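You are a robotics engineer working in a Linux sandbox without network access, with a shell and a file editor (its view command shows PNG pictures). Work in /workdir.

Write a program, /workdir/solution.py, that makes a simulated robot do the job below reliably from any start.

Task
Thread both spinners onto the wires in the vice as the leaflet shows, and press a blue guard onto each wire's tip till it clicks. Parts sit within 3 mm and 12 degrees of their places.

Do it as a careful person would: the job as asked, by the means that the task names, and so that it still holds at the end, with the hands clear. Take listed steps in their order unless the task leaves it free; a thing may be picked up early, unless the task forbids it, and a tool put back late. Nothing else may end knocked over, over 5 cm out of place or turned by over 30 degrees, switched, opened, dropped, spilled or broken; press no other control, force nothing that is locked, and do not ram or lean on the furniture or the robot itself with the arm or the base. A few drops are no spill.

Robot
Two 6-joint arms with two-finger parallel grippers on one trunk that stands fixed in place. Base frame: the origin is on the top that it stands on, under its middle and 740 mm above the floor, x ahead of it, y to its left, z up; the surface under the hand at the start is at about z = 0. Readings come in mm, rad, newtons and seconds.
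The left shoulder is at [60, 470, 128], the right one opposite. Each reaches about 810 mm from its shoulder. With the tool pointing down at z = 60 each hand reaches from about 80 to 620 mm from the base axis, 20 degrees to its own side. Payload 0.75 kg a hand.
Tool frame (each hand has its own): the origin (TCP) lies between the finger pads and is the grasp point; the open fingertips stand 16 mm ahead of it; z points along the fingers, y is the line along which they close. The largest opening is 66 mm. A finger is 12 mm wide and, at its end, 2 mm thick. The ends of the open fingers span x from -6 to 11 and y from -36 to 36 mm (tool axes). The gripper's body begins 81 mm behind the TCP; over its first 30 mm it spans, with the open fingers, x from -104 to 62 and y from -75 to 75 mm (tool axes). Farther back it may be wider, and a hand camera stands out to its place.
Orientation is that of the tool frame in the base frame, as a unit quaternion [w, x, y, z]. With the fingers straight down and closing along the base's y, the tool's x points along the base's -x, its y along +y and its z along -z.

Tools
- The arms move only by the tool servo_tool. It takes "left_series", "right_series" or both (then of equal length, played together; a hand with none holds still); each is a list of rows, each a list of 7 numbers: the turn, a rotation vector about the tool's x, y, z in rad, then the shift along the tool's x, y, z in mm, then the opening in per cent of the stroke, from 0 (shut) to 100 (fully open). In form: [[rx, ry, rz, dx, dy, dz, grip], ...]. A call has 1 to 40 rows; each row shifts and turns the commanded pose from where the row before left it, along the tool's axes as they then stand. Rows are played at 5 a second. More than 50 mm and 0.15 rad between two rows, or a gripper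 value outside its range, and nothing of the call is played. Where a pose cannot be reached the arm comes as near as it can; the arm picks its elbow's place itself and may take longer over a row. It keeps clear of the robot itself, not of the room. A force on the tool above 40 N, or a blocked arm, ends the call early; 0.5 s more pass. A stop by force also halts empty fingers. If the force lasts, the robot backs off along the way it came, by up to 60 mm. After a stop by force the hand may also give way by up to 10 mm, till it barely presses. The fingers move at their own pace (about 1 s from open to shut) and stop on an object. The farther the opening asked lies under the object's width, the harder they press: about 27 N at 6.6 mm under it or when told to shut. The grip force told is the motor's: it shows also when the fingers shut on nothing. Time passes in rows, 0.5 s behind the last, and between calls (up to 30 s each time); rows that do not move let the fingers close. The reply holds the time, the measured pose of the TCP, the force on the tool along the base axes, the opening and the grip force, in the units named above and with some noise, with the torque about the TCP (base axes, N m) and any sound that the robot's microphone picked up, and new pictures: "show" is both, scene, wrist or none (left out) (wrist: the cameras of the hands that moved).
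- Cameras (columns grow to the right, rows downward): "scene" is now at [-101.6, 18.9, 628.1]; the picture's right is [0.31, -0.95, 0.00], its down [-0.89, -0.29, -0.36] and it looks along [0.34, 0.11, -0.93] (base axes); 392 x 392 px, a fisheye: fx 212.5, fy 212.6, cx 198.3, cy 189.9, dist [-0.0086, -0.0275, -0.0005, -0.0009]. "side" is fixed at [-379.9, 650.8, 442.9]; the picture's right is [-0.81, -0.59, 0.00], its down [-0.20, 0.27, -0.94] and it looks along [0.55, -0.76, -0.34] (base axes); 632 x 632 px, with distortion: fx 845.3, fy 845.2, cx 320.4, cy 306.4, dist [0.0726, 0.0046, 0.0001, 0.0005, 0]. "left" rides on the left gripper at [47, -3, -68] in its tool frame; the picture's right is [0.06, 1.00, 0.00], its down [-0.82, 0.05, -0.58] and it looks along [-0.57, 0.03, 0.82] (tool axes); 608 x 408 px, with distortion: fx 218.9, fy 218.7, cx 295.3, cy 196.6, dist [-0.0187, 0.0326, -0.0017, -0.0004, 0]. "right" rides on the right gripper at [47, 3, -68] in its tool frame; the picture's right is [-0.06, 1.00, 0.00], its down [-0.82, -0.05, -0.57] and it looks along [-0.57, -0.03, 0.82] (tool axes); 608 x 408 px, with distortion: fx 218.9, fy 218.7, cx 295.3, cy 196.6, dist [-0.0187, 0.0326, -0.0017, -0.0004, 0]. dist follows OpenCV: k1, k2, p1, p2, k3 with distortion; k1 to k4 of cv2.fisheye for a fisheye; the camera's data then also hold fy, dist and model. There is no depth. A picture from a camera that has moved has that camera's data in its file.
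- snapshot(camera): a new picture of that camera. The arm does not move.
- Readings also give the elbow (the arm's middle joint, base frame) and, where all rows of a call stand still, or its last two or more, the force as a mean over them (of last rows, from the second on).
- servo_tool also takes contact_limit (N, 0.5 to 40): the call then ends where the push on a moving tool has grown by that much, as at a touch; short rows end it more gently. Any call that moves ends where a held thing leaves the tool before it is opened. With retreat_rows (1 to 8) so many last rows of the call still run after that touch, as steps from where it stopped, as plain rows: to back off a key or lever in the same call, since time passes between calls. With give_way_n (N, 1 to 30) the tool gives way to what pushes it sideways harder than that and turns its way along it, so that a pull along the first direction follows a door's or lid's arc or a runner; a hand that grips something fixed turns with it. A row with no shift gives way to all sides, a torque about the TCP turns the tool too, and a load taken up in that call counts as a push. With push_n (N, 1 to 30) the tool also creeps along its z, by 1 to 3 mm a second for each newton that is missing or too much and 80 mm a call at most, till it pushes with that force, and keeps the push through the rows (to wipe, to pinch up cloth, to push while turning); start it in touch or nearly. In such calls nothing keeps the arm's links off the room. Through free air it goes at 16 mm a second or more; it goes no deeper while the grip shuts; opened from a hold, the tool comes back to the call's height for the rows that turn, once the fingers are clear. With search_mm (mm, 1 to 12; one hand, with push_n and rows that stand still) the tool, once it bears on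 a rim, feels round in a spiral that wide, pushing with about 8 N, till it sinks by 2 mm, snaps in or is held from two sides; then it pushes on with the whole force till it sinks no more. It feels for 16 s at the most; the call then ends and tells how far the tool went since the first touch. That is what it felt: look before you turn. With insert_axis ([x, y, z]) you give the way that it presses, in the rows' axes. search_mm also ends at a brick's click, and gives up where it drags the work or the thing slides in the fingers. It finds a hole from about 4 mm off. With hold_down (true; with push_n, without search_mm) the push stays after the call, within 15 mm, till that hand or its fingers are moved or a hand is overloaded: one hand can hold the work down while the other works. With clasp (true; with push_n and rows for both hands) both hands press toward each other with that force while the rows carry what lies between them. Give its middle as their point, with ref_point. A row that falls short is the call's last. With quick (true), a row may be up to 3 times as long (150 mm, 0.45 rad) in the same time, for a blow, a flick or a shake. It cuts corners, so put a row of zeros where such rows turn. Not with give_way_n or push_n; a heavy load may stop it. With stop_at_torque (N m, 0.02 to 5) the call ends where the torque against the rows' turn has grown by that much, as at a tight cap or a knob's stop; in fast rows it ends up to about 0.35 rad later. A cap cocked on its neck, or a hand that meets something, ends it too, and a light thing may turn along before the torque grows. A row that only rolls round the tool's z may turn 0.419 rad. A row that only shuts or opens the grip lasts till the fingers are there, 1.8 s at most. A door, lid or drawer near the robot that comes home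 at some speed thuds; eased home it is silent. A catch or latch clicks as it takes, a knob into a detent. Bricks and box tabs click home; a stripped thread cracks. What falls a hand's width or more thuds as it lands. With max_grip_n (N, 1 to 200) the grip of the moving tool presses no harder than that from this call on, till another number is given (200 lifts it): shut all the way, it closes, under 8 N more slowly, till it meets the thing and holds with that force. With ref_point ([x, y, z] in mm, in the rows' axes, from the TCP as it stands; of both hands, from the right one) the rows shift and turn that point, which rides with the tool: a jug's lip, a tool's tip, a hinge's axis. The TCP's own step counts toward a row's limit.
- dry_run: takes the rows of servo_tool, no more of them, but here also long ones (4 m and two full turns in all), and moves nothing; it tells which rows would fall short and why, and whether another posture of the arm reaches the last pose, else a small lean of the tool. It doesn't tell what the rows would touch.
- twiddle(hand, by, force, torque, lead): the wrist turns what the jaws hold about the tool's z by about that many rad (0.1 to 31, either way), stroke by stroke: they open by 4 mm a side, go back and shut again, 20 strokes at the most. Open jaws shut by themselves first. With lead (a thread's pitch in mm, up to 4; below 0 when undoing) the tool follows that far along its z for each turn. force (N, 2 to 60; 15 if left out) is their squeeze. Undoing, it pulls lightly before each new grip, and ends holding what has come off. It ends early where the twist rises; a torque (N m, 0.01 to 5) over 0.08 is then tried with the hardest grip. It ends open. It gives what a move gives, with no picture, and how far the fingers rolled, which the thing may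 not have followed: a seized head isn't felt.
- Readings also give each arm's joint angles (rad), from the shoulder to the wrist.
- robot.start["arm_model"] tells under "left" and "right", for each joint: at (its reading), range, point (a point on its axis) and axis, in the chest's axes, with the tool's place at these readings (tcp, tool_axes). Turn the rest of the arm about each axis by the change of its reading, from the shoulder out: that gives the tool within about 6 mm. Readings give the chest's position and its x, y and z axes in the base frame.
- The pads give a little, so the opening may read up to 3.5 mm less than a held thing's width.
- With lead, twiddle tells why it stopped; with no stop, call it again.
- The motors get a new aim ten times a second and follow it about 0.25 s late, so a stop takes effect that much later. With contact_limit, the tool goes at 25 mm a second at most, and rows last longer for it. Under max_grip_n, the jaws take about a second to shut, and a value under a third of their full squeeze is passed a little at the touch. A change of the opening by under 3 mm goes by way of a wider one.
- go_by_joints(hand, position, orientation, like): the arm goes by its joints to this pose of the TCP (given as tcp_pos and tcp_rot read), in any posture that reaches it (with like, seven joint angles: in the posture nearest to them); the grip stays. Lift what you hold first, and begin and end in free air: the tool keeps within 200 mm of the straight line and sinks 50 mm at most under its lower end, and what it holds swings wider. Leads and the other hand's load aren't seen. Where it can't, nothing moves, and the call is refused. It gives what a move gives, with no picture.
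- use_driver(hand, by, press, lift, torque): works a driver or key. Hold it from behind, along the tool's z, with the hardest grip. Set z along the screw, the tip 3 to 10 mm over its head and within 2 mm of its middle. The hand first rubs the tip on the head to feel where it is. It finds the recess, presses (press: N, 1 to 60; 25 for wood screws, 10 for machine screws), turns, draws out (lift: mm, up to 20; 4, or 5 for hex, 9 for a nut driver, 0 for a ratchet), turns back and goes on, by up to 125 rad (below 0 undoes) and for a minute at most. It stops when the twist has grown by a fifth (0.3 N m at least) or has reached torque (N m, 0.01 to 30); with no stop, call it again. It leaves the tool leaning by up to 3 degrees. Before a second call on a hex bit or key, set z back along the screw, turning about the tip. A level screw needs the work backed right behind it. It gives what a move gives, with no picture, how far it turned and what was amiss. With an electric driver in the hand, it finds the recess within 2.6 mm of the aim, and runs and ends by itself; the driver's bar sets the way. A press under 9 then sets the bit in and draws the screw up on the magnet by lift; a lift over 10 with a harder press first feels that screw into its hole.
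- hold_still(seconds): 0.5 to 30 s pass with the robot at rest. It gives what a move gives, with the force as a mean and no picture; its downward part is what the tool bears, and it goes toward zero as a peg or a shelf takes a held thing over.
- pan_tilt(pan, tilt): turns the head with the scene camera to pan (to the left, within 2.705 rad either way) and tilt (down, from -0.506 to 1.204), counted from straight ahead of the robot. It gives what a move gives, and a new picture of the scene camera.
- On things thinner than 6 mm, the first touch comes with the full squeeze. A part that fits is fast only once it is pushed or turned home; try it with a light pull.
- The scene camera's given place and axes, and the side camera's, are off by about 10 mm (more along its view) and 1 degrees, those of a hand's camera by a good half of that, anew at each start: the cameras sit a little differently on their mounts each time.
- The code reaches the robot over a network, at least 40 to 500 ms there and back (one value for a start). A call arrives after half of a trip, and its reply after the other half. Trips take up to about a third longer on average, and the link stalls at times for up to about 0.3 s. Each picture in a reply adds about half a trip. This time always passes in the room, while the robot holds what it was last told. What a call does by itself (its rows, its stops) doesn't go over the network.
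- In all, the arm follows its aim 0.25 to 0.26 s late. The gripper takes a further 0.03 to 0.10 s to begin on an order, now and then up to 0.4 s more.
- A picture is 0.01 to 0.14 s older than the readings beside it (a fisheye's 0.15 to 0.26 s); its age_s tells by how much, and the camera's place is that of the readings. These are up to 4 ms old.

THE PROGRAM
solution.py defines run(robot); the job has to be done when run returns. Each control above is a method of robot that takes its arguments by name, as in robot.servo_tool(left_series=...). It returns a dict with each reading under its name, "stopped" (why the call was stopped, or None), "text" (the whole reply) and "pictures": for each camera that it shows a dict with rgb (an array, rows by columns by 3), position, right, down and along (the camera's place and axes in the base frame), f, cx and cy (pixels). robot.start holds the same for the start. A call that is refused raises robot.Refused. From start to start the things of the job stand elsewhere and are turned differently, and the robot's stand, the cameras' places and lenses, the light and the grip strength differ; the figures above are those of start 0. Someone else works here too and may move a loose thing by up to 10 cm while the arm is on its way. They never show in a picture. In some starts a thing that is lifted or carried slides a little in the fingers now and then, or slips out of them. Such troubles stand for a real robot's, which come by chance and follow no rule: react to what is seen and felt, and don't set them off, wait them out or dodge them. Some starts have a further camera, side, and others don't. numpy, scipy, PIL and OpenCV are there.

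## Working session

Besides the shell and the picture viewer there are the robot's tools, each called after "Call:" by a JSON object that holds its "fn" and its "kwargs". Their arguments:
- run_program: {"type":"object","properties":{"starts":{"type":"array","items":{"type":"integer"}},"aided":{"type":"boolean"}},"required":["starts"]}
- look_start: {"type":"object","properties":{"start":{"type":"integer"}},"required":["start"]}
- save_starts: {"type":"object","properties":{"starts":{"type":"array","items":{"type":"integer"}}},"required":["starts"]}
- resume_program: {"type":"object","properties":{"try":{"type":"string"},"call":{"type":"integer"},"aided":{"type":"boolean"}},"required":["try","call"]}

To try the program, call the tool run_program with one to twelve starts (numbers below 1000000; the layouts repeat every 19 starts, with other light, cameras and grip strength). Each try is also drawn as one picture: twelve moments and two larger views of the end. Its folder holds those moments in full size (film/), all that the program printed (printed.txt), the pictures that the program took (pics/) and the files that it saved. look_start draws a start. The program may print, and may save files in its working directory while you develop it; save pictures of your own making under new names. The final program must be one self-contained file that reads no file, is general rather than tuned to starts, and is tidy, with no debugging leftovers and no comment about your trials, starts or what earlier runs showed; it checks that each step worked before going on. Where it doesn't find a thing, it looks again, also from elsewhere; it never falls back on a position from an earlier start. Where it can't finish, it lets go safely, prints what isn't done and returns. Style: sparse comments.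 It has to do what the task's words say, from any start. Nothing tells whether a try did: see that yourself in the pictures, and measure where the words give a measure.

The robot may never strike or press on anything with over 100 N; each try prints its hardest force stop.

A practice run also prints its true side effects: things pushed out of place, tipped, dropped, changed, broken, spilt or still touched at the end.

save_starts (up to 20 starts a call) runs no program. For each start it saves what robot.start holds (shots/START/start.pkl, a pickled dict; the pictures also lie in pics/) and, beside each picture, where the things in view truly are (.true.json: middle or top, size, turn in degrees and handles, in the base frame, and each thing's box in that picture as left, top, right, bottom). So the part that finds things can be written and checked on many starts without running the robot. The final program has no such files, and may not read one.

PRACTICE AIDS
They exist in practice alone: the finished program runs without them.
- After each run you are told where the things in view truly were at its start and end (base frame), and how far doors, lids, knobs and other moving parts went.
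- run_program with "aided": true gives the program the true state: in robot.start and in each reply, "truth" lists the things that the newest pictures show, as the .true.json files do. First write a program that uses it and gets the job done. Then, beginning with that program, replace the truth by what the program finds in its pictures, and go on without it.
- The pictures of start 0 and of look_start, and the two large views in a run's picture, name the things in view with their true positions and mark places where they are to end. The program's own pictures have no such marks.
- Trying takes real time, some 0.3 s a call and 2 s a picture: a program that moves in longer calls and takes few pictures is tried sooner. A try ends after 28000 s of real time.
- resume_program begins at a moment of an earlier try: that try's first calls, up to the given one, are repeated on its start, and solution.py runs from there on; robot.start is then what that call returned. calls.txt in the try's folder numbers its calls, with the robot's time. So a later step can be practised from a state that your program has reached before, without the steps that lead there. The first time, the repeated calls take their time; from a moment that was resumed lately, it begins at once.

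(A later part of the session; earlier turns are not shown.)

Call:
{"fn": "run_program", "kwargs": {"starts": [3,8,12,13,14], "aided": true}}

```text
start 3: the program ran to its end; ended at 301 s after 77 calls; force stops 1, the hardest at 40 N; side effects: none; picture: runs/007_start3/film.png
truly, at the start (base frame, mm): red sleeve middle [139.0, 59.0, 18.0], turned -51.0 degrees; black bead middle [243.0, 149.0, 22.0], turned -90.0 degrees; brass spinner body middle [162.0, 120.0, 22.0], turned -87.0 degrees; yellow bead middle [295.0, 89.0, 22.0], turned -90.0 degrees; brass bell weight middle [73.0, -68.0, 7.0], turned 166.0 degrees; red bead middle [191.0, 149.0, 22.0], turned -90.0 degrees; silver twin blade middle [143.0, -296.0, 15.0], turned 107.0 degrees; red bead middle [295.0, 209.0, 22.0], turned -90.0 degrees; green sleeve middle [225.0, -47.0, 18.0], turned -166.0 degrees; white bead middle [243.0, 89.0, 22.0], turned -90.0 degrees; silver spinner body middle [310.0, -94.0, 19.0], turned -75.0 degrees; orange bead middle [295.0, 149.0, 22.0], turned -90.0 degrees; yellow bead middle [191.0, 89.0, 22.0], turned -90.0 degrees; brass twin blade middle [377.0, -219.0, 6.0], turned -39.0 degrees; black bead middle [243.0, 209.0, 22.0], turned -90.0 degrees; blue tip guard middle [340.0, -49.0, 8.0], turned 159.0 degrees
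truly, at the end (base frame, mm): red sleeve middle [139.0, 60.0, 18.0], turned -46.0 degrees; black bead middle [243.0, 149.0, 22.0], turned -90.0 degrees; brass spinner body middle [162.0, 120.0, 22.0], turned -87.0 degrees; yellow bead middle [295.0, 89.0, 22.0], turned -90.0 degrees; brass bell weight middle [64.0, -62.0, 7.0], turned 165.0 degrees; red bead middle [191.0, 149.0, 22.0], turned -90.0 degrees; silver twin blade middle [143.0, -296.0, 15.0], turned 107.0 degrees; red bead middle [295.0, 209.0, 22.0], turned -90.0 degrees; green sleeve middle [225.0, -47.0, 18.0], turned -166.0 degrees; white bead middle [243.0, 89.0, 22.0], turned -90.0 degrees; silver spinner body middle [310.0, -94.0, 19.0], turned -76.0 degrees; orange bead middle [295.0, 149.0, 22.0], turned -90.0 degrees; yellow bead middle [191.0, 89.0, 22.0], turned -90.0 degrees; brass twin blade middle [377.0, -219.0, 6.0], turned -39.0 degrees; black bead middle [243.0, 209.0, 22.0], turned -90.0 degrees; blue tip guard middle [340.0, -49.0, 8.0], turned 159.0 degrees
stopped in row 10 (right hand): the arm was blocked (upper arm on something outside); the commanded pose is now the measured one
stopped in row 11 (left hand): the force on the tool passed its limit at 40 N (the readings are from after the stop) (hand on the other arm); the commanded pose is now the measured one

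start 8: the program ran to its end; ended at 346 s after 74 calls; force stops 0; side effects: none; picture: runs/007_start8/film.png
truly, at the start (base frame, mm): red sleeve middle [341.0, -45.0, 5.0], turned 83.0 degrees; black bead middle [243.0, 149.0, 22.0], turned -90.0 degrees; brass spinner body middle [341.0, -383.0, 6.0], turned -116.0 degrees; yellow bead middle [295.0, 89.0, 22.0], turned -90.0 degrees; brass bell weight middle [100.0, -42.0, 7.0], turned 83.0 degrees; red bead middle [191.0, 149.0, 22.0], turned -90.0 degrees; silver twin blade middle [349.0, 125.0, 6.0], turned 50.0 degrees; red bead middle [295.0, 209.0, 22.0], turned -90.0 degrees; green sleeve middle [261.0, -57.0, 18.0], turned 29.0 degrees; white bead middle [243.0, 89.0, 22.0], turned -90.0 degrees; silver spinner body middle [371.0, -31.0, 10.0], turned 45.0 degrees; orange bead middle [295.0, 149.0, 22.0], turned -90.0 degrees; yellow bead middle [191.0, 89.0, 22.0], turned -90.0 degrees; brass twin blade middle [316.0, -312.0, 15.0], turned -46.0 degrees; black bead middle [243.0, 209.0, 22.0], turned -90.0 degrees; blue tip guard middle [290.0, 37.0, 17.0], turned 73.0 degrees
truly, at the end (base frame, mm): red sleeve middle [341.0, -45.0, 5.0], turned 83.0 degrees; black bead middle [243.0, 149.0, 22.0], turned -90.0 degrees; brass spinner body middle [341.0, -383.0, 6.0], turned -116.0 degrees; yellow bead middle [295.0, 89.0, 22.0], turned -90.0 degrees; brass bell weight middle [100.0, -42.0, 7.0], turned 83.0 degrees; red bead middle [191.0, 149.0, 22.0], turned -90.0 degrees; silver twin blade middle [349.0, 125.0, 6.0], turned 50.0 degrees; red bead middle [295.0, 209.0, 22.0], turned -90.0 degrees; green sleeve middle [261.0, -57.0, 18.0], turned 29.0 degrees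; white bead middle [243.0, 89.0, 22.0], turned -90.0 degrees; silver spinner body middle [371.0, -31.0, 10.0], turned 45.0 degrees; orange bead middle [295.0, 149.0, 22.0], turned -90.0 degrees; yellow bead middle [191.0, 89.0, 22.0], turned -90.0 degrees; brass twin blade middle [316.0, -312.0, 15.0], turned -46.0 degrees; black bead middle [243.0, 209.0, 22.0], turned -90.0 degrees; blue tip guard middle [290.0, 37.0, 17.0], turned 73.0 degrees
stopped in row 12 (right hand): the arm was blocked (upper arm on something outside); the commanded pose is now the measured one

start 12: the program ran to its end; ended at 290 s after 80 calls; force stops 0; side effects: none; picture: runs/007_start12/film.png
truly, at the start (base frame, mm): red sleeve middle [134.0, -347.0, 18.0], turned 147.0 degrees; black bead middle [193.0, 149.0, 22.0], turned -90.0 degrees; brass spinner body middle [49.0, -237.0, 13.0], turned -74.0 degrees; yellow bead middle [245.0, 89.0, 22.0], turned -90.0 degrees; brass bell weight middle [260.0, -161.0, 16.0], turned -67.0 degrees; red bead middle [141.0, 149.0, 22.0], turned -90.0 degrees; silver twin blade middle [271.0, -235.0, 15.0], turned -132.0 degrees; red bead middle [245.0, 209.0, 22.0], turned -90.0 degrees; white bead middle [193.0, 89.0, 22.0], turned -90.0 degrees; silver spinner body middle [292.0, 83.0, 6.0], turned -84.0 degrees; orange bead middle [245.0, 149.0, 22.0], turned -90.0 degrees; yellow bead middle [141.0, 89.0, 22.0], turned -90.0 degrees; brass twin blade middle [325.0, -36.0, 6.0], turned -85.0 degrees; black bead middle [193.0, 209.0, 22.0], turned -90.0 degrees; blue tip guard middle [316.0, -222.0, 8.0], turned -159.0 degrees; blue tip guard middle [214.0, -11.0, 17.0], turned 63.0 degrees
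truly, at the end (base frame, mm): red sleeve middle [135.0, -347.0, 18.0], turned 147.0 degrees; black bead middle [193.0, 149.0, 22.0], turned -90.0 degrees; brass spinner body middle [49.0, -237.0, 13.0], turned -74.0 degrees; yellow bead middle [245.0, 89.0, 22.0], turned -90.0 degrees; brass bell weight middle [260.0, -161.0, 16.0], turned -67.0 degrees; red bead middle [141.0, 149.0, 22.0], turned -90.0 degrees; silver twin blade middle [271.0, -235.0, 15.0], turned -132.0 degrees; red bead middle [245.0, 209.0, 22.0], turned -90.0 degrees; green sleeve middle [119.0, -178.0, 18.0], turned -126.0 degrees; white bead middle [193.0, 89.0, 22.0], turned -90.0 degrees; silver spinner body middle [292.0, 83.0, 6.0], turned -84.0 degrees; orange bead middle [245.0, 149.0, 22.0], turned -90.0 degrees; yellow bead middle [141.0, 89.0, 22.0], turned -90.0 degrees; brass twin blade middle [325.0, -36.0, 6.0], turned -85.0 degrees; black bead middle [193.0, 209.0, 22.0], turned -90.0 degrees; blue tip guard middle [316.0, -222.0, 8.0], turned -159.0 degrees
stopped in row 9 (right hand): the arm was blocked (upper arm on something outside); the commanded pose is now the measured one

start 13: the program ran to its end; ended at 404 s after 78 calls; force stops 0; side effects: none; picture: runs/007_start13/film.png
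truly, at the start (base frame, mm): red sleeve middle [220.0, -253.0, 18.0], turned 144.0 degrees; black bead middle [343.0, 149.0, 22.0], turned -90.0 degrees; brass spinner body middle [412.0, 26.0, 22.0], turned 66.0 degrees; yellow bead middle [395.0, 89.0, 22.0], turned -90.0 degrees; brass bell weight middle [364.0, -401.0, 8.0], turned 74.0 degrees; red bead middle [291.0, 149.0, 22.0], turned -90.0 degrees; silver twin blade middle [318.0, -281.0, 15.0], turned -157.0 degrees; red bead middle [395.0, 209.0, 22.0], turned -90.0 degrees; green sleeve middle [264.0, -227.0, 18.0], turned -79.0 degrees; white bead middle [343.0, 89.0, 22.0], turned -90.0 degrees; silver spinner body middle [412.0, -285.0, 19.0], turned 131.0 degrees; orange bead middle [395.0, 149.0, 22.0], turned -90.0 degrees; yellow bead middle [291.0, 89.0, 22.0], turned -90.0 degrees; brass twin blade middle [475.0, -231.0, 6.0], turned -106.0 degrees; black bead middle [343.0, 209.0, 22.0], turned -90.0 degrees; blue tip guard middle [367.0, 283.0, 6.0], turned 177.0 degrees
truly, at the end (base frame, mm): red sleeve middle [220.0, -253.0, 18.0], turned 144.0 degrees; black bead middle [343.0, 149.0, 22.0], turned -90.0 degrees; brass spinner body middle [412.0, 26.0, 22.0], turned 66.0 degrees; yellow bead middle [395.0, 89.0, 22.0], turned -90.0 degrees; brass bell weight middle [364.0, -401.0, 8.0], turned 74.0 degrees; red bead middle [291.0, 149.0, 22.0], turned -90.0 degrees; silver twin blade middle [318.0, -281.0, 15.0], turned -157.0 degrees; red bead middle [395.0, 209.0, 22.0], turned -90.0 degrees; green sleeve middle [264.0, -227.0, 18.0], turned -79.0 degrees; white bead middle [343.0, 89.0, 22.0], turned -90.0 degrees; silver spinner body middle [412.0, -285.0, 19.0], turned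 131.0 degrees; orange bead middle [395.0, 149.0, 22.0], turned -90.0 degrees; yellow bead middle [291.0, 89.0, 22.0], turned -90.0 degrees; brass twin blade middle [475.0, -231.0, 6.0], turned -106.0 degrees; black bead middle [343.0, 209.0, 22.0], turned -90.0 degrees; blue tip guard middle [367.0, 283.0, 6.0], turned 177.0 degrees

start 14: the program ran to its end; ended at 376 s after 75 calls; force stops 0; side effects: none; picture: runs/007_start14/film.png
truly, at the start (base frame, mm): red sleeve middle [204.0, -369.0, 9.0], turned 65.0 degrees; black bead middle [243.0, 149.0, 22.0], turned -90.0 degrees; brass spinner body middle [284.0, -332.0, 22.0], turned 83.0 degrees; yellow bead middle [295.0, 89.0, 22.0], turned -90.0 degrees; brass bell weight middle [368.0, -45.0, 8.0], turned 108.0 degrees; red bead middle [191.0, 149.0, 22.0], turned -90.0 degrees; silver twin blade middle [342.0, 69.0, 7.0], turned 143.0 degrees; red bead middle [295.0, 209.0, 22.0], turned -90.0 degrees; green sleeve middle [232.0, 40.0, 18.0], turned -148.0 degrees; white bead middle [243.0, 89.0, 22.0], turned -90.0 degrees; silver spinner body middle [348.0, -217.0, 10.0], turned -12.0 degrees; orange bead middle [295.0, 149.0, 22.0], turned -90.0 degrees; yellow bead middle [191.0, 89.0, 22.0], turned -90.0 degrees; brass twin blade middle [186.0, -205.0, 16.0], turned -134.0 degrees; black bead middle [243.0, 209.0, 22.0], turned -90.0 degrees; blue tip guard middle [99.0, -264.0, 8.0], turned -135.0 degrees
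truly, at the end (base frame, mm): red sleeve middle [204.0, -369.0, 9.0], turned 65.0 degrees; black bead middle [243.0, 149.0, 22.0], turned -90.0 degrees; brass spinner body middle [284.0, -332.0, 22.0], turned 83.0 degrees; yellow bead middle [295.0, 89.0, 22.0], turned -90.0 degrees; brass bell weight middle [368.0, -45.0, 8.0], turned 108.0 degrees; red bead middle [191.0, 149.0, 22.0], turned -90.0 degrees; silver twin blade middle [342.0, 69.0, 7.0], turned 143.0 degrees; red bead middle [295.0, 209.0, 22.0], turned -90.0 degrees; green sleeve middle [232.0, 40.0, 18.0], turned -148.0 degrees; white bead middle [243.0, 89.0, 22.0], turned -90.0 degrees; silver spinner body middle [350.0, -164.0, 10.0], turned -11.0 degrees; orange bead middle [295.0, 149.0, 22.0], turned -90.0 degrees; yellow bead middle [191.0, 89.0, 22.0], turned -90.0 degrees; brass twin blade middle [186.0, -205.0, 16.0], turned -135.0 degrees; black bead middle [243.0, 209.0, 22.0], turned -90.0 degrees; blue tip guard middle [99.0, -264.0, 8.0], turned -135.0 degrees
stopped in row 12 (right hand): the arm was blocked (upper arm on something outside); the commanded pose is now the measured one
```

```bash
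cd /workdir; ls -la runs/*/log.pkl; df -h . | tail -1
```

```text
-rw-r--r-- 1 agent agent  8159675 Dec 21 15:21 runs/003_start1/log.pkl
-rw-r--r-- 1 agent agent 14909974 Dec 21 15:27 runs/004_start1/log.pkl
-rw-r--r-- 1 agent agent  3360382 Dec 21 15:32 runs/005_start1/log.pkl
-rw-r--r-- 1 agent agent  3360242 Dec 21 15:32 runs/005_start20/log.pkl
-rw-r--r-- 1 agent agent  3423678 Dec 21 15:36 runs/006_start1/log.pkl
-rw-r--r-- 1 agent agent 52326870 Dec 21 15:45 runs/007_start12/log.pkl
-rw-r--r-- 1 agent agent 51562079 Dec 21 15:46 runs/007_start13/log.pkl
-rw-r--r-- 1 agent agent 52320159 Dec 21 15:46 runs/007_start14/log.pkl
-rw-r--r-- 1 agent agent 52324872 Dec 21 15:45 runs/007_start3/log.pkl
-rw-r--r-- 1 agent agent 51570793 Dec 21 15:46 runs/007_start8/log.pkl
/dev/vda        252G  1.9G   80G   3% /
```

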